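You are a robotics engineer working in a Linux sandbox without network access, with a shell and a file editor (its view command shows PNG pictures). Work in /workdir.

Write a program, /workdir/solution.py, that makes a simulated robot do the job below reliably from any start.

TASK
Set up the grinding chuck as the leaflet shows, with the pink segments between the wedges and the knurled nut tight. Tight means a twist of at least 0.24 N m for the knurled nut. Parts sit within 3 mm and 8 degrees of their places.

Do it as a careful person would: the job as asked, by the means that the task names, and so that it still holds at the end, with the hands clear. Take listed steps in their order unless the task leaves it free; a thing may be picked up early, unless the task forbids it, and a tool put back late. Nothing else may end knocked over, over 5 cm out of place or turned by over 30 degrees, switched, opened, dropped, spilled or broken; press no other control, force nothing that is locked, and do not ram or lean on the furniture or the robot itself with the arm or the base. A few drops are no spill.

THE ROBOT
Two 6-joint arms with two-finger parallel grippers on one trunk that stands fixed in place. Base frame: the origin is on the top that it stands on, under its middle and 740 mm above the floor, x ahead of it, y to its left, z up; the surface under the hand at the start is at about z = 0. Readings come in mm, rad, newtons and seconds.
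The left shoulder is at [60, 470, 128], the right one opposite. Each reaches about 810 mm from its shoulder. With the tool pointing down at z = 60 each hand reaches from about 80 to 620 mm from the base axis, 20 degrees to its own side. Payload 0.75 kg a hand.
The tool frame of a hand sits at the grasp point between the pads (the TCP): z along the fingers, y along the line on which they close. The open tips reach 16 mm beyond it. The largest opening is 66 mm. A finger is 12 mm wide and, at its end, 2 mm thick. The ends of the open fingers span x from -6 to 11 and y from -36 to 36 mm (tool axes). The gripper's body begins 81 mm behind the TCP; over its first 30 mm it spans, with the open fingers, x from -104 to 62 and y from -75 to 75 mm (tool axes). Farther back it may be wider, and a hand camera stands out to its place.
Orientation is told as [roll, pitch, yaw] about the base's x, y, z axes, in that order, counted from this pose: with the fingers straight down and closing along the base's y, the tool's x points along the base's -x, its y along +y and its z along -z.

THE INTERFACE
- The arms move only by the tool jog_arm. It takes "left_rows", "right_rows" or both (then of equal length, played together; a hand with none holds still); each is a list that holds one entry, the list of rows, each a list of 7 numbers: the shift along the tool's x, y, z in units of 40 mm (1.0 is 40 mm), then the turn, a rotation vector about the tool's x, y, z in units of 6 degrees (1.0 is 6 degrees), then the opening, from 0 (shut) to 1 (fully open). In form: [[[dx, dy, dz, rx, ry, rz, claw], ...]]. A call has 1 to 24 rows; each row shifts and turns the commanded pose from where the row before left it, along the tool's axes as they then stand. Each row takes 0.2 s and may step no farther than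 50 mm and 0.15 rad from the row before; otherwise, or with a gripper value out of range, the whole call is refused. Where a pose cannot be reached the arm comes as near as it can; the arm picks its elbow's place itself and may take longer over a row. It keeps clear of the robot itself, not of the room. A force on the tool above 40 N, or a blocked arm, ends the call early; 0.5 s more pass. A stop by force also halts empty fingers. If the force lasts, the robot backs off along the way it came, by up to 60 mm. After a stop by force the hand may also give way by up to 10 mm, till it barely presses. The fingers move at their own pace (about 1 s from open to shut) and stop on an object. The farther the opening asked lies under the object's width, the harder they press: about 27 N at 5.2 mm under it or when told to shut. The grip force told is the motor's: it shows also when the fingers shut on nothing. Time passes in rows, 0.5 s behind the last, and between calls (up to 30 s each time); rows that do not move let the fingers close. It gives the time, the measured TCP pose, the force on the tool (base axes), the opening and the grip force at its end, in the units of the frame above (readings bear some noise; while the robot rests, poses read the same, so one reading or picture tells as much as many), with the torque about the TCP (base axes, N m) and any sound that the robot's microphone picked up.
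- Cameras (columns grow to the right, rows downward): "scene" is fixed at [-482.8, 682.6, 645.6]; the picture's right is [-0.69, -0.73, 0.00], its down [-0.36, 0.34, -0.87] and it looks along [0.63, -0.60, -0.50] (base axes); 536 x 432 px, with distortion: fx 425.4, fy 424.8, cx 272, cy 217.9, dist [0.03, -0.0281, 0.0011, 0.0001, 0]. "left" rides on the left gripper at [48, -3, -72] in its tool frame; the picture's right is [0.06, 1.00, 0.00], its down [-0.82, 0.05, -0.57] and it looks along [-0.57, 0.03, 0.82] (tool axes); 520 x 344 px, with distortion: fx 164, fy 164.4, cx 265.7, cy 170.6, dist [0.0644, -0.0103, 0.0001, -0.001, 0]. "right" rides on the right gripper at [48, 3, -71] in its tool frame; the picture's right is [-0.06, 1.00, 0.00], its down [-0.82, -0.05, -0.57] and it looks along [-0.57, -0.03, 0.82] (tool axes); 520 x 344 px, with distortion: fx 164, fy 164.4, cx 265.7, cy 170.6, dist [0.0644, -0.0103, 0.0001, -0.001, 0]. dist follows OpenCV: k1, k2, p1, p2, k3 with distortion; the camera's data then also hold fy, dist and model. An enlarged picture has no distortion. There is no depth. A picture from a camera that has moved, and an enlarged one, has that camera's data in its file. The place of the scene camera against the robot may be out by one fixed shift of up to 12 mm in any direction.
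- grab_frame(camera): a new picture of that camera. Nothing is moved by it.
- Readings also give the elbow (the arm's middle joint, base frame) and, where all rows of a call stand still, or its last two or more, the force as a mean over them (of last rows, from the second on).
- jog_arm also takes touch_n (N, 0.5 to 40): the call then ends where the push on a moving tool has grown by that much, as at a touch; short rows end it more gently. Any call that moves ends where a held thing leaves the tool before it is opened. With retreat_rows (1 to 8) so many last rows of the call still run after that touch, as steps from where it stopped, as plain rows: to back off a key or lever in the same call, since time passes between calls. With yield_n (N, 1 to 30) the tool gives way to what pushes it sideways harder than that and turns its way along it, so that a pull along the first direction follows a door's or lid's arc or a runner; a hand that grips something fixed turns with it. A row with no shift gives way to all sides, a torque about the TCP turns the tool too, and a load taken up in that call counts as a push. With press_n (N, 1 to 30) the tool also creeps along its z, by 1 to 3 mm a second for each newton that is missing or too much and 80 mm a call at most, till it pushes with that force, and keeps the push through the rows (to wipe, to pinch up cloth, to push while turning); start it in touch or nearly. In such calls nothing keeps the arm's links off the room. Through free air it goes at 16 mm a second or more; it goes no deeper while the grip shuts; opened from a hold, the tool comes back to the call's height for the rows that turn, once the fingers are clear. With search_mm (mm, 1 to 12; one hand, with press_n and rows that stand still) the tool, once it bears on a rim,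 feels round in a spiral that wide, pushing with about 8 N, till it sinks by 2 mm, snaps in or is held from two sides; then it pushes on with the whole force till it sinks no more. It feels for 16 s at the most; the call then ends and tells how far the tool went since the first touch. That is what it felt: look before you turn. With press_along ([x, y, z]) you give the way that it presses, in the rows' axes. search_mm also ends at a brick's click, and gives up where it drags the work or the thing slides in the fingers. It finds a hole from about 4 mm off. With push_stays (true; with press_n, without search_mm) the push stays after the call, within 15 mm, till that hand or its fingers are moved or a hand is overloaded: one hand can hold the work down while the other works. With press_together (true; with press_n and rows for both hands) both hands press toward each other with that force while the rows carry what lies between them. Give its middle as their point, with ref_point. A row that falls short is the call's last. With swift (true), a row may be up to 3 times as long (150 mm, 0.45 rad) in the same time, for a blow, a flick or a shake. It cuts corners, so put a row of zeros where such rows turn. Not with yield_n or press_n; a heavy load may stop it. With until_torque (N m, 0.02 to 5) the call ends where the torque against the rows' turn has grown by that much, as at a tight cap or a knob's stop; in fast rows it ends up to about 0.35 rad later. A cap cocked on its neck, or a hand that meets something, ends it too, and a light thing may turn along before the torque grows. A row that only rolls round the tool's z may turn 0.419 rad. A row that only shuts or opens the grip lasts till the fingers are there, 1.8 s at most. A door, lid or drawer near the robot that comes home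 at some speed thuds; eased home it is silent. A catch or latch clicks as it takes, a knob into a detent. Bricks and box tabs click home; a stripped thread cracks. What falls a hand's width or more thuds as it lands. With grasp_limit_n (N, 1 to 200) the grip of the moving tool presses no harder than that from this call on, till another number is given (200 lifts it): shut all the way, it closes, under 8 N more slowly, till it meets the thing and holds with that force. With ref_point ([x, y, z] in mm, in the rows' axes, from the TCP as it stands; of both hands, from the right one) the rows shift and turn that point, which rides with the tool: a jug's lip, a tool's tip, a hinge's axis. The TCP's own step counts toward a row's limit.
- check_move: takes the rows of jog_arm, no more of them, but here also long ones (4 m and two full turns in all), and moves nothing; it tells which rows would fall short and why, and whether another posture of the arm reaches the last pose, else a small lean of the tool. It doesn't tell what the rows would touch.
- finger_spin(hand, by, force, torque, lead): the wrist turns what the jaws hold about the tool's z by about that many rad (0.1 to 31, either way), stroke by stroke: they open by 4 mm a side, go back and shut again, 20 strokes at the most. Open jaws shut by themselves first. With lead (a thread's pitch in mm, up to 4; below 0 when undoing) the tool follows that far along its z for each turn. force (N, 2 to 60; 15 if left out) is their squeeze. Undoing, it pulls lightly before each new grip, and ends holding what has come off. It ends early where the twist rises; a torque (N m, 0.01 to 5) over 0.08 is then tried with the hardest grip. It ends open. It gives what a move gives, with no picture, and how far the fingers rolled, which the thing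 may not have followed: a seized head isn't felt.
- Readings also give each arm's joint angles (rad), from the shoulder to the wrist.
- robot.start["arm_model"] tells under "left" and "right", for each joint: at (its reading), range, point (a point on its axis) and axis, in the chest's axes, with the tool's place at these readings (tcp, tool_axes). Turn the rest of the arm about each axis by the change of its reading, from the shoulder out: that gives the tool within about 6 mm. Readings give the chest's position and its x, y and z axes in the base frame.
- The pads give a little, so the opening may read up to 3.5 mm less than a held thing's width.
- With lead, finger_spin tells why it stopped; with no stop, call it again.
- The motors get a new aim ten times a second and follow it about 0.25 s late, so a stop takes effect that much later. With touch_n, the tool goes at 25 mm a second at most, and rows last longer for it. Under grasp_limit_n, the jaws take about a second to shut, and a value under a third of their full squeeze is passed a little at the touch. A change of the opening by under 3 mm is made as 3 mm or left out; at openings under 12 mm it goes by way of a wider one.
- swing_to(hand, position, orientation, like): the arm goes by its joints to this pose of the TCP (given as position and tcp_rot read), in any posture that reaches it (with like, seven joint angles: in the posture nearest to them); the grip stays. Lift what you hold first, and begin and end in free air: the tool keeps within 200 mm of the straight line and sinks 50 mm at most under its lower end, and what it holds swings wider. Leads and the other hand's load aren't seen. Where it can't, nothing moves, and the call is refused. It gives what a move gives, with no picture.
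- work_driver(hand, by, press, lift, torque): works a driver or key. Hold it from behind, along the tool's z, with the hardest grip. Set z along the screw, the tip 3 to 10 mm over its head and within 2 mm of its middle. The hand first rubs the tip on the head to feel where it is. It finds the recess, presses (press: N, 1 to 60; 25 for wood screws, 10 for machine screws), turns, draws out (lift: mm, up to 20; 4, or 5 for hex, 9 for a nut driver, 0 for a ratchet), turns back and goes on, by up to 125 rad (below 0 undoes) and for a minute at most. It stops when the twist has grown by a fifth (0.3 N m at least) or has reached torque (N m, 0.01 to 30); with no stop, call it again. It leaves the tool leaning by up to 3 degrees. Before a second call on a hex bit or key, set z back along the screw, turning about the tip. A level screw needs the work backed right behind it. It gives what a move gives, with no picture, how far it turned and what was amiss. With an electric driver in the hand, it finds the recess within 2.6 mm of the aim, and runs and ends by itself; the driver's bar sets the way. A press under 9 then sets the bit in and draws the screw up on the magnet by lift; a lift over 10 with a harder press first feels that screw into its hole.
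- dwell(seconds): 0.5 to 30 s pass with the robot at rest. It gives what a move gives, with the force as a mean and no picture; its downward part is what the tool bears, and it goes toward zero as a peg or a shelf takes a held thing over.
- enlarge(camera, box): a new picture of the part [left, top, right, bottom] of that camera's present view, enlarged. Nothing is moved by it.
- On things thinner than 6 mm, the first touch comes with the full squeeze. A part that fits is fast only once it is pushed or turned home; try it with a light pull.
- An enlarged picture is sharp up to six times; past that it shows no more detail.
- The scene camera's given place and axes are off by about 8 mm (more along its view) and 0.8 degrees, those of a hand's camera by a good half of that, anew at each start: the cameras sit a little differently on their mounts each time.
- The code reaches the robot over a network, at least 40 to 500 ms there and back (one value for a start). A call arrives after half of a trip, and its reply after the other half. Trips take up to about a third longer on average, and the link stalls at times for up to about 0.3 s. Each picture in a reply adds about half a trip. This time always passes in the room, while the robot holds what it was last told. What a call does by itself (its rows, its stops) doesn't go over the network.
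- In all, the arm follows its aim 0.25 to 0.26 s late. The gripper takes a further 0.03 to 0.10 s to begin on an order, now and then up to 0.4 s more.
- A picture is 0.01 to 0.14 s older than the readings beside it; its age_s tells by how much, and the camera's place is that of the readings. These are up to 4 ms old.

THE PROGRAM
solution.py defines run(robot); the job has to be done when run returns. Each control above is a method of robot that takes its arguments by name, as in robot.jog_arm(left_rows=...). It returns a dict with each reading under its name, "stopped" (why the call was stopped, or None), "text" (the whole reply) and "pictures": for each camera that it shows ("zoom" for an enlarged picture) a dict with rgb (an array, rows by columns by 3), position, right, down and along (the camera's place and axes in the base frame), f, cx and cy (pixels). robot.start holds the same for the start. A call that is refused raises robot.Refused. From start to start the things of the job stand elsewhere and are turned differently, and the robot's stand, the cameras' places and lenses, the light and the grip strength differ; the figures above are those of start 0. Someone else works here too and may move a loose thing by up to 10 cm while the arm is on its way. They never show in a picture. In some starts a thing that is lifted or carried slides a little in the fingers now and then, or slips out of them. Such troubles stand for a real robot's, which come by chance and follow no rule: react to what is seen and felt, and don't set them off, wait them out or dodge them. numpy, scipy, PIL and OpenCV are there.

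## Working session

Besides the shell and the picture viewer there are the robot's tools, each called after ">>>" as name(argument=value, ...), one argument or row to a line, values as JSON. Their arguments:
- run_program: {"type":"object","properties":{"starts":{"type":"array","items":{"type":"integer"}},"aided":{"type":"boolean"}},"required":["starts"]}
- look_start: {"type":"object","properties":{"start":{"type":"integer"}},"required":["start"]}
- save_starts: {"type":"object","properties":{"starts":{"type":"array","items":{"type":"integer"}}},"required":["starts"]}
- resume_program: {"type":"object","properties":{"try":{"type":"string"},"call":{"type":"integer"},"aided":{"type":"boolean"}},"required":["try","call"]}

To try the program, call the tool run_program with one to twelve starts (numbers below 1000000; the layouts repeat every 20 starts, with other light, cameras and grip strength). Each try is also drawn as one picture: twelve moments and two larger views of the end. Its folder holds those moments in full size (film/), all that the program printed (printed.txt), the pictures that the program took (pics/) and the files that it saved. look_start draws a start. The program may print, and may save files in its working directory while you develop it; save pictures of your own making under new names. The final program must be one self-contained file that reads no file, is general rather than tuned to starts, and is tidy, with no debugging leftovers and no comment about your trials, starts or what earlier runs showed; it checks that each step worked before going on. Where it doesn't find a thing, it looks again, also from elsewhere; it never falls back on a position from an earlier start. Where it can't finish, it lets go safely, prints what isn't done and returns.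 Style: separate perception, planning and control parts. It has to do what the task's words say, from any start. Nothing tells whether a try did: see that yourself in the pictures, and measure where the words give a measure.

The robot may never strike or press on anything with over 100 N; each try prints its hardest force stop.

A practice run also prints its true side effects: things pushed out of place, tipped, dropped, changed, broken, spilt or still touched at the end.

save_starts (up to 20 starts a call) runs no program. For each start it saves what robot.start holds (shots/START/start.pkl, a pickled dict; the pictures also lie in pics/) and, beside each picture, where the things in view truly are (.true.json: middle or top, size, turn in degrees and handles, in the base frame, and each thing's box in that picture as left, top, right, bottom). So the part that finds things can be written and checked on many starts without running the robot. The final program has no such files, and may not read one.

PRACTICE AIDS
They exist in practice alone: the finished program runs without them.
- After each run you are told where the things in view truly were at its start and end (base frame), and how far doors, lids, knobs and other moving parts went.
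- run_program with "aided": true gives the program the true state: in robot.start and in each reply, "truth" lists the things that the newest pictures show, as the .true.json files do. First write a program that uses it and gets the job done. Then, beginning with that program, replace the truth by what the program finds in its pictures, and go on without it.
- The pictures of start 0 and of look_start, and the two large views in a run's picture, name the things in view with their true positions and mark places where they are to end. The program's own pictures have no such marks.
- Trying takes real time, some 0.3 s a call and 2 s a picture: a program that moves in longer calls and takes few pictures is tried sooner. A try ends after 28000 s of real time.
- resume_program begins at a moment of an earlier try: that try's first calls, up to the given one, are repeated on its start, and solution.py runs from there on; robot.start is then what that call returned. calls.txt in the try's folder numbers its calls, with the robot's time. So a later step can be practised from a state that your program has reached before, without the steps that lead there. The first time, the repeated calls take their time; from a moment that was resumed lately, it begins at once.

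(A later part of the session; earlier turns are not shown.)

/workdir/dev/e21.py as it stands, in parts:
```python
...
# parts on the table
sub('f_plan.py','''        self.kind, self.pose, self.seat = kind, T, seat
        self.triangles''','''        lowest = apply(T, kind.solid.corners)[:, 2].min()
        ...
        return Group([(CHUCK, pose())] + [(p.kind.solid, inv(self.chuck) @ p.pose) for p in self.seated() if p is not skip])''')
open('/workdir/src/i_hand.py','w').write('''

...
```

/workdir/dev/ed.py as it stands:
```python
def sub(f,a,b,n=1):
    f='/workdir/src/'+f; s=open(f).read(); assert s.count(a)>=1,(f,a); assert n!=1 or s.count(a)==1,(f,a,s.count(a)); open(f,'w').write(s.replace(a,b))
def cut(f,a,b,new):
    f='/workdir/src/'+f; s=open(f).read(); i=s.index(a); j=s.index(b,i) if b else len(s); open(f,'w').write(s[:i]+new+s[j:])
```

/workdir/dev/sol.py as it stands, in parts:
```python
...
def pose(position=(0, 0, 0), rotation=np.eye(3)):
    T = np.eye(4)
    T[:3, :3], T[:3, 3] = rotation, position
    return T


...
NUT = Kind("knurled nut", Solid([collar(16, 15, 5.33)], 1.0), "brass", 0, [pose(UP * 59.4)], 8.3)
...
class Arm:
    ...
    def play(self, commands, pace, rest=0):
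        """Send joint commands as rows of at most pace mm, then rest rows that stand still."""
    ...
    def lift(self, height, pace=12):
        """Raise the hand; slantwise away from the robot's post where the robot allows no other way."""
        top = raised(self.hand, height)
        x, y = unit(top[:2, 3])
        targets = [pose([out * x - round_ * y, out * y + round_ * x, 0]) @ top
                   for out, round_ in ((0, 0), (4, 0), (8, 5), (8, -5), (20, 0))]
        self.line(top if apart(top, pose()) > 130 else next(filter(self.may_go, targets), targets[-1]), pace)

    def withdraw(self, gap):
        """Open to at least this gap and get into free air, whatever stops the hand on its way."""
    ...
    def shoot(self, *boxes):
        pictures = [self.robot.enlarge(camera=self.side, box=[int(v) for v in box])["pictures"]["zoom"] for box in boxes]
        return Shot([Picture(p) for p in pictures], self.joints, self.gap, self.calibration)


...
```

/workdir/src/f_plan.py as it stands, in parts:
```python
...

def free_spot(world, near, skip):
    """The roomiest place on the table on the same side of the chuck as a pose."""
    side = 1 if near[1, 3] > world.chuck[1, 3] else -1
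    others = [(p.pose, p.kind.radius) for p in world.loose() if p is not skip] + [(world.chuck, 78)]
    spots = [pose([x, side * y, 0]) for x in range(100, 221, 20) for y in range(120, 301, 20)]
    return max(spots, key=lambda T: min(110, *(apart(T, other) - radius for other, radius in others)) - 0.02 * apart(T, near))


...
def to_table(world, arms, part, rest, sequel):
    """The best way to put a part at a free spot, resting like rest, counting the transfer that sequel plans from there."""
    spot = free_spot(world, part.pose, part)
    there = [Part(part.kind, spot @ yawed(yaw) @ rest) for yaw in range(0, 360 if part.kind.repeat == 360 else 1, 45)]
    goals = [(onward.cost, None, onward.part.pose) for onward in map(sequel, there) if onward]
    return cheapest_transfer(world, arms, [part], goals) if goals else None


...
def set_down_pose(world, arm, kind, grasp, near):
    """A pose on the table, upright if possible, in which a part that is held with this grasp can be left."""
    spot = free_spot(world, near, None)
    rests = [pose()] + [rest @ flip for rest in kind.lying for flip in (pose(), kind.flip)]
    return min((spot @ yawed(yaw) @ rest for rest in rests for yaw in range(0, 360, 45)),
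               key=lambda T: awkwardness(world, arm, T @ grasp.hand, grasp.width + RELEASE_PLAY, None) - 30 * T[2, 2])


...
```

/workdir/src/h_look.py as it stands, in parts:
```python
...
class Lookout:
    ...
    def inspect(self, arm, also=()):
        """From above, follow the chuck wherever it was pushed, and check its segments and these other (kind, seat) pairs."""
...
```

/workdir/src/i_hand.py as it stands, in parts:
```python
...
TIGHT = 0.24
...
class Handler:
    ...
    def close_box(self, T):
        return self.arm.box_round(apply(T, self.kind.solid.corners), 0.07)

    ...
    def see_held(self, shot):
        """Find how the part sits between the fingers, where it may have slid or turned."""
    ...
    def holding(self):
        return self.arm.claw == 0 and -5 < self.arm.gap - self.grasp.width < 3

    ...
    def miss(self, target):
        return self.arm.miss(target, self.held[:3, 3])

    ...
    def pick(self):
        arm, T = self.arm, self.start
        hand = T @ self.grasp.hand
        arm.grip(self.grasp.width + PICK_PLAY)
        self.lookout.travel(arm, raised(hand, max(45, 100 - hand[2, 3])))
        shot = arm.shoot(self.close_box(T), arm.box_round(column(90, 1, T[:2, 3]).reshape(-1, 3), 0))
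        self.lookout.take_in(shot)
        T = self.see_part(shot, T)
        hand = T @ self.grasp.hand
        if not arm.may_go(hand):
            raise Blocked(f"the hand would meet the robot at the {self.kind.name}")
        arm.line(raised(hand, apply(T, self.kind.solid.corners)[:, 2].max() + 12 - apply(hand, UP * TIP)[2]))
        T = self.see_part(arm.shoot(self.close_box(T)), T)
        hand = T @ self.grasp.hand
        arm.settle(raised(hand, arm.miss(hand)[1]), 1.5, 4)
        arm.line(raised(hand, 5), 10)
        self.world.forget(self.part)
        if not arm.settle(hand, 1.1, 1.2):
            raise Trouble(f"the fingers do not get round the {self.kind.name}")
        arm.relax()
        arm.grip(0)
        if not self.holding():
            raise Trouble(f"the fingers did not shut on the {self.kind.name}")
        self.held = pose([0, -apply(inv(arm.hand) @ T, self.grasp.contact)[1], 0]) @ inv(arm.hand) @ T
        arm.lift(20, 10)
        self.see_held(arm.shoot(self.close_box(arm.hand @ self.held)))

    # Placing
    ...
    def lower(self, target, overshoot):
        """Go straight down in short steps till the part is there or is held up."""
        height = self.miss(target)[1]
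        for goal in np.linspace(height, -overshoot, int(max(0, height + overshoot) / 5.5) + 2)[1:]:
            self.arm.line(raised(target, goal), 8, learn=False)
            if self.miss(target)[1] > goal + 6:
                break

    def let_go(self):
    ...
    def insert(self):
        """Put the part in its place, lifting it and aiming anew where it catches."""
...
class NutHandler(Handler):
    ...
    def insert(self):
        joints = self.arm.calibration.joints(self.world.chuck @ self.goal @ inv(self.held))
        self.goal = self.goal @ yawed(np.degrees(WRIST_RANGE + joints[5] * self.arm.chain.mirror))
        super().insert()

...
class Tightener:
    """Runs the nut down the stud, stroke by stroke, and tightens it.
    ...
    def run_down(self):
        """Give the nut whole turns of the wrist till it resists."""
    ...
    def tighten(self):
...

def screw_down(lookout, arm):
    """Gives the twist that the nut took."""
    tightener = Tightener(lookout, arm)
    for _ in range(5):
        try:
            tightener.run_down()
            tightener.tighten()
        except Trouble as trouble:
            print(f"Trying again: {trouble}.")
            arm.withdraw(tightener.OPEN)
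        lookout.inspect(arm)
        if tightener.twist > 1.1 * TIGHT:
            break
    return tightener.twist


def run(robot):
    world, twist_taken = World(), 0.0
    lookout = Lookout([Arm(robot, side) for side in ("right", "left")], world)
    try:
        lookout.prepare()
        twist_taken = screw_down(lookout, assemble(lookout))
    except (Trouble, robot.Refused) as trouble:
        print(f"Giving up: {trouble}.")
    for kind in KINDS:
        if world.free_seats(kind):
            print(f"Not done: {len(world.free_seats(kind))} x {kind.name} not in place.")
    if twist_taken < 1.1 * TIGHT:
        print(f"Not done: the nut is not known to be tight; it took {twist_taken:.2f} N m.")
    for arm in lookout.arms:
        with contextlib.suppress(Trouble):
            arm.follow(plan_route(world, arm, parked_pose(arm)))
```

```bash
cd /workdir; cat src/g_arm.py src/h_look.py
```

```text
# ------------------------------------------------------------------------------------- control

FULL_GAP = 65.9


class Friction:
    """How far each joint's command must lead the joint for it to move: sag and friction, estimated as it goes."""

    SCATTER = np.array([1.5, 3, 4, 2.2, 3.5, 3]) / 1000

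    def __init__(self):
        self.state = np.zeros((6, 2))
        self.covariance = np.tile(np.diag([0.002, 0.0012]) ** 2, (6, 1, 1))

    def lead(self, chain, joints, way):
        pivots = chain.links(joints)[1]
        reach = np.linalg.norm(pivots[4, :2] - pivots[0, :2])
        sag = np.array([0, 4.3 - 0.06 * reach, -6, 0, -0.5, 0]) / 1000
        band = np.array([2.2, 5.5 + 0.0276 * reach, 7, 1.4, 3, 3.2]) / 1000
        return sag + self.state[:, 0] + way * np.maximum(band + self.state[:, 1], 0.3 * band)

    def learn(self, way, shortfall, travel):
        self.covariance += np.diag([0.0005, 0.0003]) ** 2 + min(1, travel) * np.diag([0.002, 0.0007]) ** 2
        for j in np.flatnonzero(way):
            h = np.array([1, way[j]])
            gain = self.covariance[j] @ h / (h @ self.covariance[j] @ h + self.SCATTER[j] ** 2)
            self.state[j] += gain * shortfall[j]
            self.covariance[j] -= np.outer(gain, h @ self.covariance[j])


class Arm:
    """One arm with its gripper and camera, steered in joint space round the friction of its joints."""

    STILL = np.array([0.4, 0.8, 0.5, 1.0, 1.0, 2.0]) / 1000

    def __init__(self, robot, side):
        self.robot, self.side, self.sign = robot, side, 1 if side == "left" else -1
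        self.chain, self.friction = Chain(robot.start, side), Friction()
        self.lens = robot.start["pictures"][side]
        self.read(robot.start)
        self.calibration = Calibration(self.chain, inv(self.chain.forward(self.joints)) @ self.camera_pose(self.lens))
        self.command, self.claw = self.joints.copy(), min(1.0, self.gap / FULL_GAP)

    @staticmethod
    def camera_pose(data):
        return pose(data["position"], squared(np.array([data["right"], data["down"], data["along"]]).T))

    @property
    def hand(self):
        return self.calibration.hand(self.joints)

    def read(self, reply):
        rotation = Rotation.from_euler("xyz", reply[self.side + "_tcp_rot"]).as_matrix() @ FINGERS_DOWN
        rough = np.array(reply[self.side + "_joint angles"])[JOINTS]
        joints = self.chain.inverse(pose(reply[self.side + "_position"], rotation), rough)
        self.joints = rough if joints is None else joints
        self.gap, self.twist = reply[self.side + "_finger_gap"], reply[self.side + "_moment"][2]
        return reply

    def resync(self):
        """Put the robot's hidden commanded pose where this program believes it to be. Only in free air."""
        joints, T = self.joints, self.chain.forward(self.joints)
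        with contextlib.suppress(self.robot.Refused):
            self.read(self.robot.swing_to(
                hand=self.side, position=T[:3, 3].tolist(), like=np.insert(joints, 2, 0).tolist(),
                orientation=Rotation.from_matrix(T[:3, :3] @ FINGERS_DOWN).as_euler("xyz").tolist()))
            self.command, self.friction = joints, Friction()

    def rows(self, commands):
        """The rows that lead from each of these joint commands to the next."""
        poses = [self.chain.forward(joints) for joints in commands]
        steps = [untwist(inv(a) @ b) for a, b in zip(poses, poses[1:])]
        return [np.r_[step[:3] / 40, np.degrees(step[3:]) / 6, self.claw].tolist() for step in steps]

    def play(self, commands, pace, rest=0):
        """Send joint commands as rows of at most pace mm, then rest rows that stand still."""
        path = [self.command]
        for command in commands:
            quarters = np.array(self.rows(np.linspace(path[-1], command, 5)))[:, :6].reshape(4, 2, 3)
            count = max(4 * (np.linalg.norm(quarters, axis=2) * [40 / pace, 0.8]).max(), np.abs(command - path[-1]).max() / 0.13)
            path += list(np.linspace(path[-1], command, int(count) + 2)[1:])
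        path += path[-1:] * rest
        for first in range(0, len(path) - 1, 24):
            stopped = self.jog(path[first + 1:first + 25])
            if stopped:
                raise Trouble(f"the {self.side} arm {stopped.split(';')[0]}")

    def jog(self, commands, **options):
        """Gives why the move was stopped, or None. After a stop the robot's command is its measured pose."""
        path = [self.command, *commands]
        try:
            reply = self.read(self.robot.jog_arm(**{self.side + "_rows": [self.rows(path)]}, **options))
        except self.robot.Refused as refusal:
            raise Trouble(f"the {self.side} arm refused a move: {refusal}") from refusal
        self.command = self.joints if reply["stopped"] else commands[-1]
        shortfall = re.search(r"out of reach\D*(\d+)(?:.*?short by ([\d.]+))?", reply["text"])
        if shortfall:
            row = min(int(shortfall[1]), len(commands))
            before, after = path[row - 1:row + 1]
            length = np.linalg.norm((self.chain.forward(after) - self.chain.forward(before))[:3, 3])
            self.command = after + (before - after) * min(1, float(shortfall[2] or 0) / max(length, 0.1))
            raise Blocked(f"the {self.side} arm fell short of its target")
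        return reply["stopped"]

    def reaches(self, target):
        return bool(self.chain.allows(self.calibration.joints(target), 0.15))

    def may_go(self, target):
        """Ask the robot whether it would let the hand go straight to a pose."""
        try:
            commands, _, _ = self.led(self.straight(target))
        except Blocked:
            return False
        return "fall short" not in self.robot.check_move(**{self.side + "_rows": [self.rows([self.command, *commands])]})["text"]

    @property
    def wrist(self):
        """The wrist's roll, clockwise as seen from above."""
        return self.joints[5] * self.chain.mirror

    def roll(self, angle, **options):
        """Turn the wrist alone, clockwise; tells whether it was stopped."""
        steps = np.linspace(0, angle * self.chain.mirror, int(abs(angle) / 0.33) + 2)[1:]
        return bool(self.jog([self.command + np.eye(6)[5] * step for step in steps], **options))

    def led(self, waypoints):
        """Commands that lead each joint through waypoints by its friction; also the joints' last way and their goal."""
        commands, here, way = [], self.joints, None
        for goal in waypoints:
            before, way = way, np.sign(goal - here) * (np.abs(goal - here) > self.STILL)
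            if before is None or (way != before).any():
                commands.append(here + self.friction.lead(self.chain, here, way))
            here = np.where(way, goal, here)
            commands.append(here + self.friction.lead(self.chain, here, way))
        return commands, way, here

    def follow(self, waypoints, pace=30, learn=True):
        commands, way, goal = self.led(waypoints)
        travel = np.linalg.norm((goal - self.joints)[:5])
        self.play(commands, pace, rest=1)
        if learn:
            self.friction.learn(way, goal - self.joints, travel)

    def go(self, target):
        """Move the hand by the shortest way of the joints. Only high above the table."""
        joints = self.calibration.joints(target)
        if not self.chain.allows(joints):
            raise Blocked(f"the {self.side} arm cannot reach its target")
        self.follow([joints])

    def relax(self):
        """Take the push out of the joints."""
        with contextlib.suppress(Blocked):
            self.play([self.joints + self.friction.lead(self.chain, self.joints, 0)], 30, 1)

    def straight(self, target):
        """Joint waypoints on the straight line to a hand pose."""
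        start, joints, waypoints = self.hand, self.joints, []
        step = untwist(inv(start) @ target)
        for share in np.linspace(0, 1, int(np.linalg.norm(step[:3]) / 25) + 2)[1:]:
            joints = self.calibration.joints(start @ twist(share * step), joints)
            if joints is None:
                raise Blocked(f"the {self.side} arm cannot reach its target")
            waypoints.append(joints)
        return waypoints

    def line(self, target, pace=15, learn=True):
        self.follow(self.straight(target), pace, learn)

    def lift(self, height, pace=12):
        """Raise the hand; slantwise away from the robot's post where the robot allows no other way."""
        top = raised(self.hand, height)
        x, y = unit(top[:2, 3])
        targets = [pose([out * x - round_ * y, out * y + round_ * x, 0]) @ top
                   for out, round_ in ((0, 0), (4, 0), (8, 5), (8, -5), (20, 0))]
        self.line(top if apart(top, pose()) > 130 else next(filter(self.may_go, targets), targets[-1]), pace)

    def withdraw(self, gap):
        """Open to at least this gap and get into free air, whatever stops the hand on its way."""
        for _ in range(4):
            with contextlib.suppress(Trouble):
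                self.grip(max(gap, self.gap))
                self.lift(np.clip(120 - self.hand[2, 3], 15, 70))
                break
        self.resync()

    def miss(self, target, point=UP * TIP):
        """How far a point of the hand (its frame) is from its target: sideways, upward, and in degrees."""
        shift = apply(self.hand, point) - apply(target, point)
        return np.linalg.norm(shift[:2]), shift[2], angle_between(target, self.hand)

    def settle(self, target, sideways=0.6, upward=1.0, point=UP * TIP):
        """Correct the hand's pose till it is within these bounds; tells whether it came within twice of them."""
        for _ in range(8):
            aside, above, turned = self.miss(target, point)
            if aside < sideways and abs(above) < upward and turned < 0.8:
                return True
            with contextlib.suppress(Blocked):
                self.line(target)
        aside, above, _ = self.miss(target, point)
        return aside < 2 * sideways and abs(above) < 2 * upward

    def grip(self, gap):
        """Open or shut the fingers while the joints stay where they are."""
        self.claw = float(np.clip(gap / FULL_GAP, 0, 1))
        self.play([], 30, 2)

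    def box_round(self, points, border):
        """The 3:2 box of the camera's view that shows these points of the room, border rad wider."""
        local = apply(inv(self.hand @ self.calibration.mount), points)
        ray = local[:, :2] / np.maximum(local[:, 2:], 10)
        r2 = np.minimum((ray * ray).sum(1, keepdims=True), 3)
        pixels = self.lens["f"] * ray * (1 + self.lens["dist"][0] * r2 + self.lens["dist"][1] * r2 * r2)
        pixels += [self.lens["cx"], self.lens["cy"]]
        full = np.array(self.lens["rgb"].shape[1::-1])
        low, high = (np.clip(p, 0, full) for p in (pixels.min(0) - border * self.lens["f"], pixels.max(0) + border * self.lens["f"]))
        size = np.minimum(np.array([1.5, 1]) * max(58, *((high - low) / [1.5, 1])), full)
        corner = np.clip((low + high - size) / 2, 0, full - size)
        return np.r_[corner, corner + size]

    def shoot(self, *boxes):
        pictures = [self.robot.enlarge(camera=self.side, box=[int(v) for v in box])["pictures"]["zoom"] for box in boxes]
        return Shot([Picture(p) for p in pictures], self.joints, self.gap, self.calibration)


# ---------------------------------------------------------------------- control: looking around

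SURVEY_TILES = ([90, 0, 285, 130], [245, 0, 440, 130])
CHUCK_TILE = [130, 0, 390, 173]
SURVEY_PLACES = ([(175, y) for y in (330, 230, 130, 30)],
                 [(x, y) for x, ys in ((250, (0, 90, 180, 270, 380)), (110, (280, 190, 100))) for y in ys])
# Yaw from the arm's heading, height, distance back from the axis, roll and pitch.
CHUCK_VIEWS = ((0, 170, 30, 0, 0), (-50, 115, 30, 8, 0), (-100, 150, 20, 0, 10), (-150, 115, 30, -8, 0),
               (-20, 115, 30, 0, -10), (50, 150, 30, 8, 0), (100, 115, 20, 0, 10), (150, 130, 30, -8, 0))


def survey_pose(arm, x, y):
    return hand_down([x, arm.sign * y, 250], -arm.sign * 90)


def parked_pose(arm):
    return survey_pose(arm, 200, 370)


def chuck_view(arm, chuck, yaw, height, back, roll=0, pitch=0):
    heading = np.degrees(np.arctan2(*(chuck[:2, 3] - arm.chain.pivots[0, :2])[::-1]))
    return hand_down([*chuck[:2, 3], height], heading + yaw) @ pose([-back, 0, 0], turn(np.radians([roll, pitch, 0])))


def survey_shots(arm, places):
    shots = []
    for place in places:
        arm.go(survey_pose(arm, *place))
        shots.append(arm.shoot(*SURVEY_TILES))
    return shots


def sight_fingers(arm):
    """Tie the camera to the hand by looking at the fingertips."""
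    calibration = arm.calibration
    for y, gap in itertools.product((330, 400, 260, 190), (30, FULL_GAP)):
        arm.go(survey_pose(arm, 175, y))
        arm.grip(gap)
        shot = arm.shoot(arm.box_round(apply(arm.hand, finger_outline(arm.gap).points), 0.1))
        found = fit_fingers(shot)
        if found.score > 0.8:
            calibration.finger_sights.append(calibration.sight(shot, found, doubt(0.3, 0.3, 0.5, 0.2, 0.2, 0.2)))
        if len(calibration.finger_sights) == 2:
            break
    if not calibration.finger_sights:
        raise Trouble(f"the {arm.side} camera does not make out its fingers")
    adjust([calibration], pose())


def sight_chuck(arm, chuck):
    """Calibrate an arm by looking at the chuck from many sides; gives the chuck's pose as this arm sees it."""
    calibration, shots = arm.calibration, []
    for yaw, height, *others in CHUCK_VIEWS:
        views = [chuck_view(arm, chuck, yaw, z, *others) for z in (height, 115)]
        for view in [T for T in views if arm.reaches(T)][:1]:
            arm.go(view)
            shot = arm.shoot(CHUCK_TILE)
            found = fit_chuck_roughly(shot, chuck)
            if found.score > 0.5:
                shots.append(shot)
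                calibration.chuck_sights.append(calibration.sight(shot, found, doubt(0.4, 0.4, 0.4, 0.15, 0.15, 30)))
                chuck = adjust([calibration], chuck)
    if len(shots) < 5:
        raise Trouble(f"the {arm.side} camera does not make out the chuck")
    for shot in shots:
        shot.update()
    turned = turn_to_pins(shots[::2], chuck)
    chuck = turned @ yawed(60 * round(yaw_of(inv(turned) @ chuck) / 60))
    calibration.chuck_sights = [calibration.sight(shot, fit([shot], CHUCK, chuck, doubt(3, 3, 3, 1, 1, 2), (6, 3, 2, 1.5)),
                                                  doubt(0.25, 0.25, 0.25, 0.07, 0.07, 0.1)) for shot in shots]
    return chuck


class Lookout:
    """Keeps the world up to date with the hands' cameras."""

    def __init__(self, arms, world):
        self.arms, self.world, self.wood = arms, world, {}

    def prepare(self):
        """Calibrate both arms and find everything on the table."""
        for arm in self.arms:
            arm.line(hand_down([200, arm.sign * 380, 250], 0), 30)
            arm.go(parked_pose(arm))
            arm.resync()
        chuck, shots = None, []
        for count, arm in enumerate(self.arms, 1):
            sight_fingers(arm)
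            own = survey_shots(arm, SURVEY_PLACES[0])
            self.wood[arm.calibration] = wood_colour(own)
            chuck = sight_chuck(arm, self.seek_chuck(arm, own) if chuck is None else chuck)
            chuck = adjust([a.calibration for a in self.arms[:count]], chuck)
            arm.go(parked_pose(arm))
            shots += own
        for shot in shots:
            shot.update()
        self.world.furnish(chuck, self.seek_leaflet(shots))
        for shot in shots:
            self.take_in(shot)

    def seek_chuck(self, arm, shots):
        for places in SURVEY_PLACES[1:] + ([],):
            chuck = find_chuck(shots)
            if chuck is not None:
                return chuck
            shots = survey_shots(arm, places)
        raise Trouble("the chuck is not to be seen")

    def seek_leaflet(self, shots):
        leaflet = find_leaflet(shots, self.wood)
        if leaflet is None:
            raise Trouble("the leaflet, which the hands must keep clear of, is not to be seen")
        return leaflet

    def travel(self, arm, goal, load=None):
        """Take a hand to a pose, round everything that is known, after parking the other one."""
        for other in self.arms:
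            if other is not arm and apart(other.hand, parked_pose(other)) > 40:
                other.follow(plan_route(self.world, other, parked_pose(other)))
        arm.follow(plan_route(self.world, arm, goal, load))

    def search(self, near):
        """Look for missing parts from more and more places, beginning near a pose."""
        for places in SURVEY_PLACES:
            views = [(arm, survey_pose(arm, *place)) for arm in self.arms for place in places]
            for arm, view in sorted(views, key=lambda entry: apart(entry[1], near)):
                if self.world.missing() and arm.reaches(view):
                    self.travel(arm, view)
                    self.take_in(arm.shoot(*SURVEY_TILES))

    def see_chuck(self, shot, blockers):
        """The chuck's pose as an arm has to take it in its present posture."""
        prior = doubt(1.5, 1.5, 1.5, 0.3, 0.3, 0.5)
        return self.follow_chuck(fit([shot], self.world.assembly(), self.world.chuck, prior, (10, 5, 3, 2), blockers))

    def follow_chuck(self, found):
        world = self.world
        if found.score < 0.28:
            raise Trouble("the chuck is not where it was")
        if apart(found.pose, world.chuck) > 2 or abs(yaw_of(inv(world.chuck) @ found.pose)) > 1.2:
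            world.furnish(yawed(yaw_of(found.pose), [*found.pose[:2, 3], 0]), world.leaflet)
        return found.pose

    def check_seat(self, shot, chuck, kind, seat):
        """Note whether a part sits in a seat, stands askew there or is not there at all; tells whether it sits."""
        world, goal = self.world, chuck @ kind.seats[seat]
        noted = next((p for p in world.seated(kind) if p.seat == seat), None)
        blockers = apply(chuck, world.assembly(noted).triangles)
        if len(visible_points(shot, kind.solid, goal, blockers)) < 60:
            return noted is not None
        others = [raised(goal, z) for z in np.arange(4, kind.entry + 4, 4)]
        others += [goal @ pose([0, 0, a / 6]) @ pitched(a) for a in (8, 16, 24, 32) if kind is SEGMENT]
        found = refit(shot, kind.solid, goal, table_doubt(goal, 3, 4, 1.5, 4), blockers, others, 0.55)
        error, top = inv(goal) @ found.pose, UP * kind.height
        shift = apply(error, top) - top
        shift[2] -= np.clip(shift[2], -1, kind.entry if kind is NUT else 1)
        sits = found.score > 0.3 and np.linalg.norm(shift) < 2.8 and angle_between(error, pose()) < 7
        world.forget(noted)
        world.parts = [p for p in world.parts if p.seat is not None or p.kind is not kind or apart(p.pose, goal) > 15]
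        if sits or found.score > 0.4:
            world.parts.append(Part(kind, world.chuck @ kind.seats[seat] @ (pose() if sits else error), seat if sits else None))
        return sits

    def inspect(self, arm, also=()):
        """From above, follow the chuck wherever it was pushed, and check its segments and these other (kind, seat) pairs."""
        world = self.world
        views = [(a, chuck_view(a, world.chuck, 0, height, 30)) for height in (170, 130) for a in (arm, *self.arms)]
        arm, view = max(views, key=lambda entry: entry[0].reaches(entry[1]))
        self.travel(arm, view)
        shot, shifts = arm.shoot(CHUCK_TILE), np.arange(-24, 25, 12)
        others = [world.chuck @ yawed(a, [x, y, 0]) for x in shifts for y in shifts for a in (0, -10, 10)]
        chuck = self.follow_chuck(refit(shot, world.assembly(), world.chuck, doubt(6, 6, 1.5, 0.3, 0.3, 4), NO_TRIANGLES, others, 0.42))
        for kind, seat in [(SEGMENT, p.seat) for p in world.seated(SEGMENT)] + list(also):
            self.check_seat(shot, chuck, kind, seat)

    def take_in(self, shot):
        """Check the loose parts that a shot should show, drop those that it doesn't, and add what is new in it."""
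        world, doubtful = self.world, []
        for part in world.loose():
            blockers = world.faces_near(part.pose, part)
            if in_plain_view(shot, part.kind.solid, part.pose, blockers):
                score = fit_loose_part(shot, part.kind, [part.pose], blockers).score
                if score < 0.5:
                    world.parts.remove(part)
                    doubtful += [part] * bool(score > 0.27)
        new = [Part(kind, found.pose) for kind, found in find_parts(shot, self.wood[shot.calibration], world.known_faces())]
        for part in new + doubtful:
            same = [p for p in doubtful if p.kind is part.kind and p.matches(part.pose)]
            if all(np.linalg.norm((part.middle - p.middle)[:2]) > 17 for p in world.loose()):
                world.parts.append(same[0] if same else part)
```

```bash
cd /workdir; cat dev/ed.py; cat dev/build.py; cat dev/tr.py; ls runs | tail -30; df -h . | tail -1; nproc
```

```text
def sub(f,a,b,n=1):
    f='/workdir/src/'+f; s=open(f).read(); assert s.count(a)>=1,(f,a); assert n!=1 or s.count(a)==1,(f,a,s.count(a)); open(f,'w').write(s.replace(a,b))
def cut(f,a,b,new):
    f='/workdir/src/'+f; s=open(f).read(); i=s.index(a); j=s.index(b,i) if b else len(s); open(f,'w').write(s[:i]+new+s[j:])
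import glob,os
def build(out='/workdir/dev/sol.py'):
    s=''.join(open(f).read() for f in sorted(glob.glob('/workdir/src/*.py')))
    if os.path.exists(out) and open(out).read()==s: return
    t=out+str(os.getpid()); open(t,'w').write(s); os.replace(t,out)
if __name__=='__main__': build()
"""Trace harness: runs sol.run with its methods wrapped."""
import sol, rec, time, traceback, os, shutil
from sol import *
np.set_printoptions(precision=1,suppress=True,linewidth=220)
D=lambda T:untwist(T)*[1,1,1,57.3,57.3,57.3]
def instrument(r,path='trace.txt',dump=True):
    log=open(path,'w'); last={}
    num=lambda:(len(r.log)-1 if isinstance(r,rec.Recorder) else r.i)+getattr(r,'__dict__').get('offset',0)
    P=lambda *a:print(num(),*a,file=log,flush=True)
    def wrap(cls,name,after=None,before=None):
        old=getattr(cls,name)
        def f(self,*a,**k):
            if before: before(self,*a)
            try: out=old(self,*a,**k)
            except Trouble as e:
                if not getattr(e,'told',0): e.told=1; P('TROUBLE in',name,':',e,'score',round(last['f'].score,2) if 'f' in last else '')
                raise
            if after: after(self,out,*a)
            return out
        setattr(cls,name,f)
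    oldfit=sol.fit
    def fit(*a,**k): last['f']=oldfit(*a,**k); return last['f']
    sol.fit=fit
    for n in('best_fit','fit_loose_part','refit'):
        def mk(old):
            def g(*a,**k): last['f']=old(*a,**k); return last['f']
            return g
        setattr(sol,n,mk(getattr(sol,n)))
    S=lambda:round(last['f'].score,2)
    inv_=lambda w:' '.join(f'{p.kind.name.split()[1][:3]}({p.middle[0]:.0f},{p.middle[1]:.0f})' for p in w.loose())
    def begin(h):
        P('==',h.kind.name,h.arm.side,'seat',h.seat,'tilt',round(lean_of(h.start@h.grasp.hand)),round(lean_of(h.goal@h.grasp.hand)),'width',h.grasp.width,'from',h.part.middle,'up',round(h.start[2,2],2),'t',round(r.now))
        if dump: rec.dump(h,f'state_{num()}.pkl')
    wrap(Handler,'carry_out',before=begin)
    wrap(Handler,'see_part',lambda h,o,s,T:P(' part',S(),D(inv(T)@o)))
    wrap(Handler,'see_held',lambda h,o,s:P(' held',S(),D(h.grasp.hand@h.held),h.arm.gap))
    wrap(Lookout,'see_chuck',lambda l,o,s,T:last.update(c=(S(),D(inv(l.world.chuck)@o))))
    wrap(Handler,'aim',lambda h,o:P(' aim',D(inv(o@h.held)@h.arm.hand@h.held),'chuck',*last.get('c',())))
    wrap(Handler,'lower',lambda h,o,T,x:P(' lower',round(h.arm.miss(T,h.held[:3,3])[1],1),r.reply[h.arm.side+'_contact_force']))
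    def seat_before(l,shot,chuck,kind,seat): last.pop('f',None)
    wrap(Lookout,'check_seat',lambda l,o,shot,chuck,kind,seat:P(' seat',kind.name.split()[1],seat,o,*((S(),round(last['f'].support),D(inv(chuck@kind.seats[seat])@last['f'].pose)) if 'f' in last else ('hidden',))),seat_before)
    wrap(Lookout,'follow_chuck',lambda l,o,f:last.pop('insp',0) and P(' inspect',round(f.score,2),D(o)))
    wrap(Lookout,'inspect',before=lambda l,*a:last.update(insp=1))
    wrap(Tightener,'regrip',lambda h,o:P(' regrip',S(),round(h.nut[2,3]-NUT.seats[0][2,3],2),'hand z',round(h.arm.hand[2,3]-h.nut[2,3]-h.GRASP.hand[2,3],1)))
    wrap(Tightener,'strain',lambda h,o:P(' tighten',round(o,3),round(h.arm.wrist,2),round(apart(h.arm.hand,h.nut),1),r.reply[h.arm.side+'_grasp_force']))
    wrap(Tightener,'tighten')
    wrap(Tightener,'run_down',before=lambda h:(P('== run_down t',round(r.now)),dump and rec.dump(h,f'state_{num()}.pkl')))
    wrap(Handler,'recover',before=lambda h:P(' recover',h.arm.gap,h.held is not None))
    for n in('pick','insert','check_seat','stand_on_table','let_go','carry'): wrap(Handler,n)
    wrap(Arm,'settle',lambda a,o,T,*x:o or P(' unsettled',np.array(a.miss(T))))
    wrap(Arm,'jog',lambda a,o,rows:o and P(' STOP',o[:75],r.reply[a.side+'_contact_force'],a.hand[:3,3]))
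    wrap(Lookout,'prepare',lambda l,o:P('chuck',D(l.world.chuck),'leaflet',D(l.world.leaflet),len(l.world.parts),inv_(l.world)))
    first=[]
    def bef(l,s):
        last['inv']=inv_(l.world); last['L']=l; first.append(s)
        if len(first)==8 and dump:
            parts=l.world.parts; l.world.parts=[]; rec.dump((l,first),'survey.pkl'); l.world.parts=parts
        del first[9:]
    def aft(l,o,s):
        a,b=set(last['inv'].split()),set(inv_(l.world).split())
        if a!=b: P(' take_in','-',*(a-b),'+',*(b-a))
    wrap(Lookout,'take_in',aft,bef)
    wrap(Lookout,'search',before=lambda l,n:l.world.missing() and P(' search',[k.name for k in l.world.missing()]))
    wrap(Lookout,'travel')
    return P,last
def run(robot,job=None):
    r=rec.Recorder(robot); P,last=instrument(r); shutil.copy(sol.__file__,'sol_used.txt'); t=time.process_time()
    try: (job or sol.run)(r)
    except Exception: print(traceback.format_exc()[-1500:]); P(traceback.format_exc())
    finally: P('end t',round(r.now),'cpu',round(time.process_time()-t)); r.save(); 'L' in last and rec.dump(last['L'],'state_end.pkl')
020_start68
020_start83
020_start86
020_start94
020_start97
021_start103
021_start106
021_start114
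022_start121
023_start140
023_start142
023_start144
023_start145
023_start147
023_start148
023_start149
023_start150
023_start151
023_start152
024_start148
024_start150
024_start153
024_start155
024_start156
024_start157
024_start158
024_start159
024_start161
024_start61
025_start61
/dev/vda        252G  5.6G   76G   7% /
2
```

```bash
cd /workdir; cat > /tmp/e1.py <<'EOF'
import sys; sys.path.insert(0,'/workdir/dev')
from ed import *
cut('i_hand.py','def screw_down','def run(robot)','''def screw_down(lookout, arm):
    """Gives the twist that the nut took."""
    tightener = Tightener(lookout, arm)
    for _ in range(4):
        try:
            tightener.run_down()
            tightener.tighten()
        except Trouble as trouble:
            print(f"Trying again: {trouble}.")
            arm.withdraw(tightener.OPEN)
        lookout.inspect(arm)
        if tightener.twist >= TIGHT:
            break
    return tightener.twist


''')
sub('i_hand.py','if twist_taken < 1.1 * TIGHT:','if twist_taken < TIGHT:')
sub('h_look.py','np.clip(shift[2], -1, kind.entry if kind is NUT else 1)','np.clip(shift[2], -2, kind.entry if kind is NUT else 2)')
sub('i_hand.py','''        arm.lift(20, 10)
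        self.see_held(arm.shoot(self.close_box(arm.hand @ self.held)))
''','''        hand = arm.hand
        arm.lift(20, 10)
        try:
            self.see_held(arm.shoot(self.close_box(arm.hand @ self.held)))
        except Trouble:
            if self.holding():
                self.lower(hand, 0)
            self.held = None
            raise
''')
sub('i_hand.py','''            if self.miss(target)[1] > goal + 6:
                break
''','''            if self.miss(target)[1] > goal + 6:
                return self.arm.play([], 30, 4)
''')
sub('f_plan.py','''def free_spot(world, near, skip):
    """The roomiest place on the table on the same side of the chuck as a pose."""
    side = 1 if near[1, 3] > world.chuck[1, 3] else -1
''','''def free_spot(world, side, near, skip):
    """The roomiest place on the table to the left (side 1) or right (-1) of the chuck, preferably near a pose."""
''')
sub('f_plan.py','spot = free_spot(world, part.pose, part)','spot = free_spot(world, 1 if part.middle[1] > world.chuck[1, 3] else -1, part.pose, part)')
sub('f_plan.py','spot = free_spot(world, near, None)','spot = free_spot(world, arm.sign, near, None)')
EOF
python3 /tmp/e1.py && python3 dev/build.py; cat dev/stub.py; cat dev/rec.py; cat dev/rep.py; cat dev/slips.py
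```

```text
import sys; sys.path.insert(0,'/workdir/dev')
import tr
def run(robot): tr.run(robot)
"""Recording proxy and replay for development."""
import pickle, cv2, numpy as np, time
def pack(r):
    r=dict(r)
    if r.get('pictures'): r['pictures']={k:dict(p,rgb=cv2.imencode('.webp',p['rgb'],[cv2.IMWRITE_WEBP_QUALITY,101])[1] if LOSSLESS=='webp' else cv2.imencode('.png',p['rgb'],[cv2.IMWRITE_PNG_COMPRESSION,1])[1]) for k,p in r['pictures'].items()}
    return r
LOSSLESS='png'
def unpack(r):
    r=dict(r)
    if r.get('pictures'): r['pictures']={k:dict(p,rgb=cv2.imdecode(p['rgb'],cv2.IMREAD_COLOR)) for k,p in r['pictures'].items()}
    return r
class Recorder:
    def __init__(s,robot):
        s._r=robot; s.start=robot.start; s.Refused=robot.Refused; s.log=[('start',{},pack(robot.start))]; s.notes=[]; s.truth=robot.start.get('truth'); s.now=0
    def note(s,kind,**d): s.notes.append(dict(d,kind=kind,call=len(s.log)-1))
    def __getattr__(s,name):
        f=getattr(s._r,name)
        def call(**k):
            try: r=f(**k)
            except s.Refused as e: s.log.append((name,k,str(e))); raise
            s.log.append((name,k,pack(r))); s.truth=r.get('truth',s.truth); s.now=r.get('time_s',s.now); s.reply=r; return r
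        return call
    def save(s): pickle.dump((s.log,s.notes),open('log.pkl','wb'))
class Diverged(BaseException): pass
class Replay:
    class Refused(Exception): pass
    def __init__(s,path,strict=True):
        s.log,s.old=pickle.load(open(path,'rb')); s.start=unpack(s.log[0][2]); s.i=0; s.notes=[]; s.strict=strict; s.now=0; s.truth=None
    def note(s,kind,**d): s.notes.append(dict(d,kind=kind,call=s.i))
    def __getattr__(s,name):
        def call(**k):
            s.i+=1
            if s.i>=len(s.log) or s.log[s.i][0]!=name: raise Diverged(f'call {s.i}: {name}')
            r=s.log[s.i][2]
            if isinstance(r,str): raise s.Refused(r)
            s.now=r.get('time_s',s.now); s.reply=r; s.truth=r.get('truth',s.truth)
            return unpack(r)
        return call
def _shared():
    import sol
    d={f'k{i}':k for i,k in enumerate(sol.KINDS)}
    for i,k in enumerate(sol.KINDS):
        d[f's{i}']=k.solid
    return d
def dump(obj,path):
    S={id(v):k for k,v in _shared().items()}
    class P(pickle.Pickler):
        def persistent_id(s,o): return 'robot' if isinstance(o,(Recorder,Replay)) else S.get(id(o))
    with open(path,'wb') as f: P(f).dump(obj)
def undump(path,robot):
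    S=dict(_shared(),robot=robot)
    class U(pickle.Unpickler):
        def persistent_load(s,k): return S[k]
    return U(open(path,'rb')).load()
def slim():
    import sol
    sol.Picture.__getstate__=lambda s:dict(rgb=cv2.imencode('.png',s.rgb)[1],f=s.f[0],fy=s.f[1],cx=s.centre[0]+.5,cy=s.centre[1]+.5)
    sol.Picture.__setstate__=lambda s,d:s.__init__(dict(d,rgb=cv2.imdecode(d['rgb'],1))) if 'cx' in d else s.__dict__.update(d)
slim()
"""Summary of a batch: rep.py 022"""
import sys,glob,re,pickle,numpy as np
for d in sorted(glob.glob(f'/workdir/runs/{sys.argv[1]}_*')):
    t=open(d+'/trace.txt').read().split('\n'); log,_=pickle.load(open(d+'/log.pkl','rb'))
    T=[r for n,k,r in log if not isinstance(r,str) and any('chuck' in x['name'] for x in r.get('truth') or [])][-1]['truth']
    ch=[x for x in T if 'chuck' in x['name']]; out=''
    if ch:
        c=np.array(ch[0]['centre'][:2]); errs=[]
        for x in T:
            z={'wedge':25,'segment':46,'clamp':44,'nut':67,'washer':56}.get(x['name'].split()[-1])
            if z:
                p=np.array(x['centre'][:2])-c; base=ch[0]['yaw']+90+(30 if z==25 else 0)
                a=np.radians(base+60*round((np.degrees(np.arctan2(p[1],p[0]))-base)/60)); g=np.array([np.cos(a),np.sin(a)])*(60 if z in(25,46) else 0)
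                errs.append((round(float(np.linalg.norm(np.r_[p-g,x['centre'][2]-z])),1),x['tilt'],x['name'].split()[-1]))
        out=f"n={len(errs)} worst {max(errs)} tilt {max(e[1] for e in errs)} chuck {c} {ch[0]['yaw']}"
    print(d.split('/')[-1],out,[l.split()[2] for l in t if ' tighten ' in l and '==' not in l],t[-2],'transfers',sum('==' in l for l in t)-1)
    for l in t:
        if re.search('TROUBLE|Trace|STOP(?!.*torque grew)(?!.*held thing)| search|seat .* False',l): print('    ',l[:140])
    p=[l for l in open(d+'/printed.txt').read().split('\n') if l and not l.startswith('Trying')]
    if p: print('    PRINTED',p)
import pickle,glob,numpy as np,sys
np.set_printoptions(precision=0,suppress=True,linewidth=220)
for d in sorted(glob.glob('runs/*/log.pkl')):
    if len(sys.argv)>1 and d.split('/')[1]<sys.argv[1]: continue
    try: log,_=pickle.load(open(d,'rb'))
    except Exception: continue
    held={}; n=0; out=[]
    for i,(name,k,r) in enumerate(log):
        if isinstance(r,str) or name!='jog_arm': continue
        s='left' if 'left_rows' in k else 'right'; p=np.array(r[s+'_position'])
        rows=np.array(k[s+'_rows'][0])
        if rows[-1,6]==0 and r[s+'_finger_gap']>5 and s not in held: held[s]=(i,r['time_s'],p); n+=1
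        elif s in held and rows[-1,6]==0 and r[s+'_finger_gap']<3:
            j,t,p0=held.pop(s); out.append(f"   call {i} (+{i-j}) dt {r['time_s']-t:.1f} moved {p-p0} at {p} {(r['stopped'] or '')[:40]}")
        elif s in held and rows[-1,6]>0: held.pop(s)
    if n>3: print(d.split('/')[1],'grasps',n); out and print('\n'.join(out))
```

```bash
cd /workdir; OMP_NUM_THREADS=1 timeout 500 python3 dev/slips.py 019 | cut -c1-150 | head -90; cat dev/pics.py dev/hist.py
```

```text
020_start60 grasps 24
020_start61 grasps 16
   call 674 (+17) dt 23.3 moved [-118.  279.   67.] at [176.  -7.  88.] stopped in row 1 (right hand): the held 
020_start64 grasps 19
   call 158 (+3) dt 5.1 moved [ 5.  1. 81.] at [  -8. -179.  110.] stopped in row 6 (right hand): the held 
   call 611 (+3) dt 4.9 moved [ -3.   1. 106.] at [245. 374. 131.] stopped in row 6 (left hand): the held t
   call 736 (+37) dt 70.0 moved [-62. 273.  98.] at [161.   4. 119.] stopped in row 4 (right hand): the held 
020_start68 grasps 22
020_start83 grasps 14
020_start86 grasps 6
020_start94 grasps 15
   call 598 (+10) dt 13.2 moved [-41. 240.  66.] at [185.   3.  86.] stopped in row 9 (right hand): the held 
020_start97 grasps 16
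   call 625 (+11) dt 15.4 moved [-73. 262.  66.] at [171.   3.  86.] stopped in row 2 (right hand): the held 
021_start103 grasps 22
021_start106 grasps 22
021_start114 grasps 21
023_start140 grasps 25
   call 368 (+3) dt 5.9 moved [-10. -31.  66.] at [157. 108. 121.] stopped in row 9 (left hand): the held t
   call 714 (+3) dt 5.7 moved [ 23. -52. 103.] at [120. 119. 158.] stopped in row 8 (left hand): the held t
023_start142 grasps 21
023_start144 grasps 22
023_start145 grasps 24
023_start147 grasps 24
   call 392 (+3) dt 5.3 moved [  5. -14.  96.] at [ 24. 263. 152.] stopped in row 6 (left hand): the held t
   call 593 (+3) dt 5.9 moved [-0.  0. 85.] at [227. 320. 110.] stopped in row 7 (left hand): the held t
023_start148 grasps 12
023_start149 grasps 22
023_start150 grasps 12
023_start151 grasps 22
   call 206 (+3) dt 3.2 moved [ 2. -2. 18.] at [ 264. -235.   46.] stopped in row 1 (right hand): the held 
023_start152 grasps 23
024_start148 grasps 21
024_start150 grasps 25
024_start153 grasps 21
024_start155 grasps 21
024_start156 grasps 24
024_start157 grasps 23
   call 339 (+3) dt 4.2 moved [10.  0. 65.] at [106. 191. 121.] stopped in row 5 (left hand): the held t
024_start158 grasps 21
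024_start159 grasps 22
024_start161 grasps 22
024_start61 grasps 28
   call 245 (+2) dt 2.5 moved [ 0. -1. 19.] at [  33. -100.   49.] stopped in row 4 (right hand): the held 
   call 611 (+1) dt 2.6 moved [-1. -0. 20.] at [249. 343.  44.] stopped in row 5 (left hand): the held t
import cv2,numpy as np,pickle,sys
d,a,b=sys.argv[1],int(sys.argv[2]),int(sys.argv[3]); w=int(sys.argv[4]) if len(sys.argv)>4 else 420
log,_=pickle.load(open(f'/workdir/runs/{d}/log.pkl','rb')); ims=[]
for i in range(a,min(b+1,len(log))):
    n,k,r=log[i]
    if n=='enlarge':
        im=cv2.resize(cv2.imdecode(r['pictures']['zoom']['rgb'],1)[...,::-1],(w,w*2//3),interpolation=cv2.INTER_AREA); cv2.putText(im,str(i),(5,20),0,.7,(0,0,255),2); ims.append(im)
c=max(1,1700//w); ims=ims[:c*3]; ims+=[ims[0]*0]*(-len(ims)%c)
cv2.imwrite('/workdir/v/a.png',np.vstack([np.hstack(ims[i:i+c]) for i in range(0,len(ims),c)]))
"""History of true poses: prints each time a thing is at a pose not seen before. usage: hist.py run name-substring [from] [to]"""
import sys,pickle,numpy as np
d=sys.argv[1]; key=sys.argv[2]; a=int(sys.argv[3]) if len(sys.argv)>3 else 0; b=int(sys.argv[4]) if len(sys.argv)>4 else 10**6
log,_=pickle.load(open(f'/workdir/runs/{d}/log.pkl','rb')); seen=set(); out=[]
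for i,(n,k,r) in enumerate(log):
    if isinstance(r,str): continue
    for t in r.get('truth') or []:
        v=(t['name'],*map(int,t['centre']),int(t['yaw']),t['tilt'])
        if key in t['name'] and v not in seen:
            seen.add(v)
            if a<=i<=b: out.append(f"{i}:{v[0].split()[-1][:3]}{v[1:]}".replace(' ',''))
print(' '.join(out))
```

```bash
cd /workdir; awk '$1>=350 && $1<=560' runs/023_start140/trace.txt | cut -c1-170; python3 dev/pics.py 023_start140 372 400 420
```

```text
353  seat segment 4 True 0.71 156 [ 0.5 -0.3  0.3  0.5  0.2 -0.3]
353 == pink segment left seat 2 tilt 0 0 width 20.5 from [166. 147.  32.] up 1.0 t 562
358  part 0.68 [ 0.9 -0.7 -0.6  0.1 -0.1  0.2]
361  part 0.69 [ 0.2  0.4 -0.   0.1  0.  -0.1]
367  held 0.75 [-0.  -0.1 -0.3 -0.1  0.1  0.3] 19.6
368  STOP stopped in row 9 (left hand): the held thing left the tool; the commanded p [-0.3, 1.0, -0.8] [159.7 112.9 121.5]
368 TROUBLE in travel : the left arm stopped in row 9 (left hand): the held thing left the tool score 0.75
368  recover 0.0 True
371  search ['pink segment']
452  search ['pink segment']
544 == pink segment left seat 2 tilt 0 0 width 20.5 from [ 70.6 156.3  32. ] up 1.0 t 981
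550  part 0.74 [ 0.4 -0.3 -1.2 -0.1 -0.   0.1]
553  part 0.7 [ 0.1 -0.3  0.1 -0.1 -0.   0. ]
```

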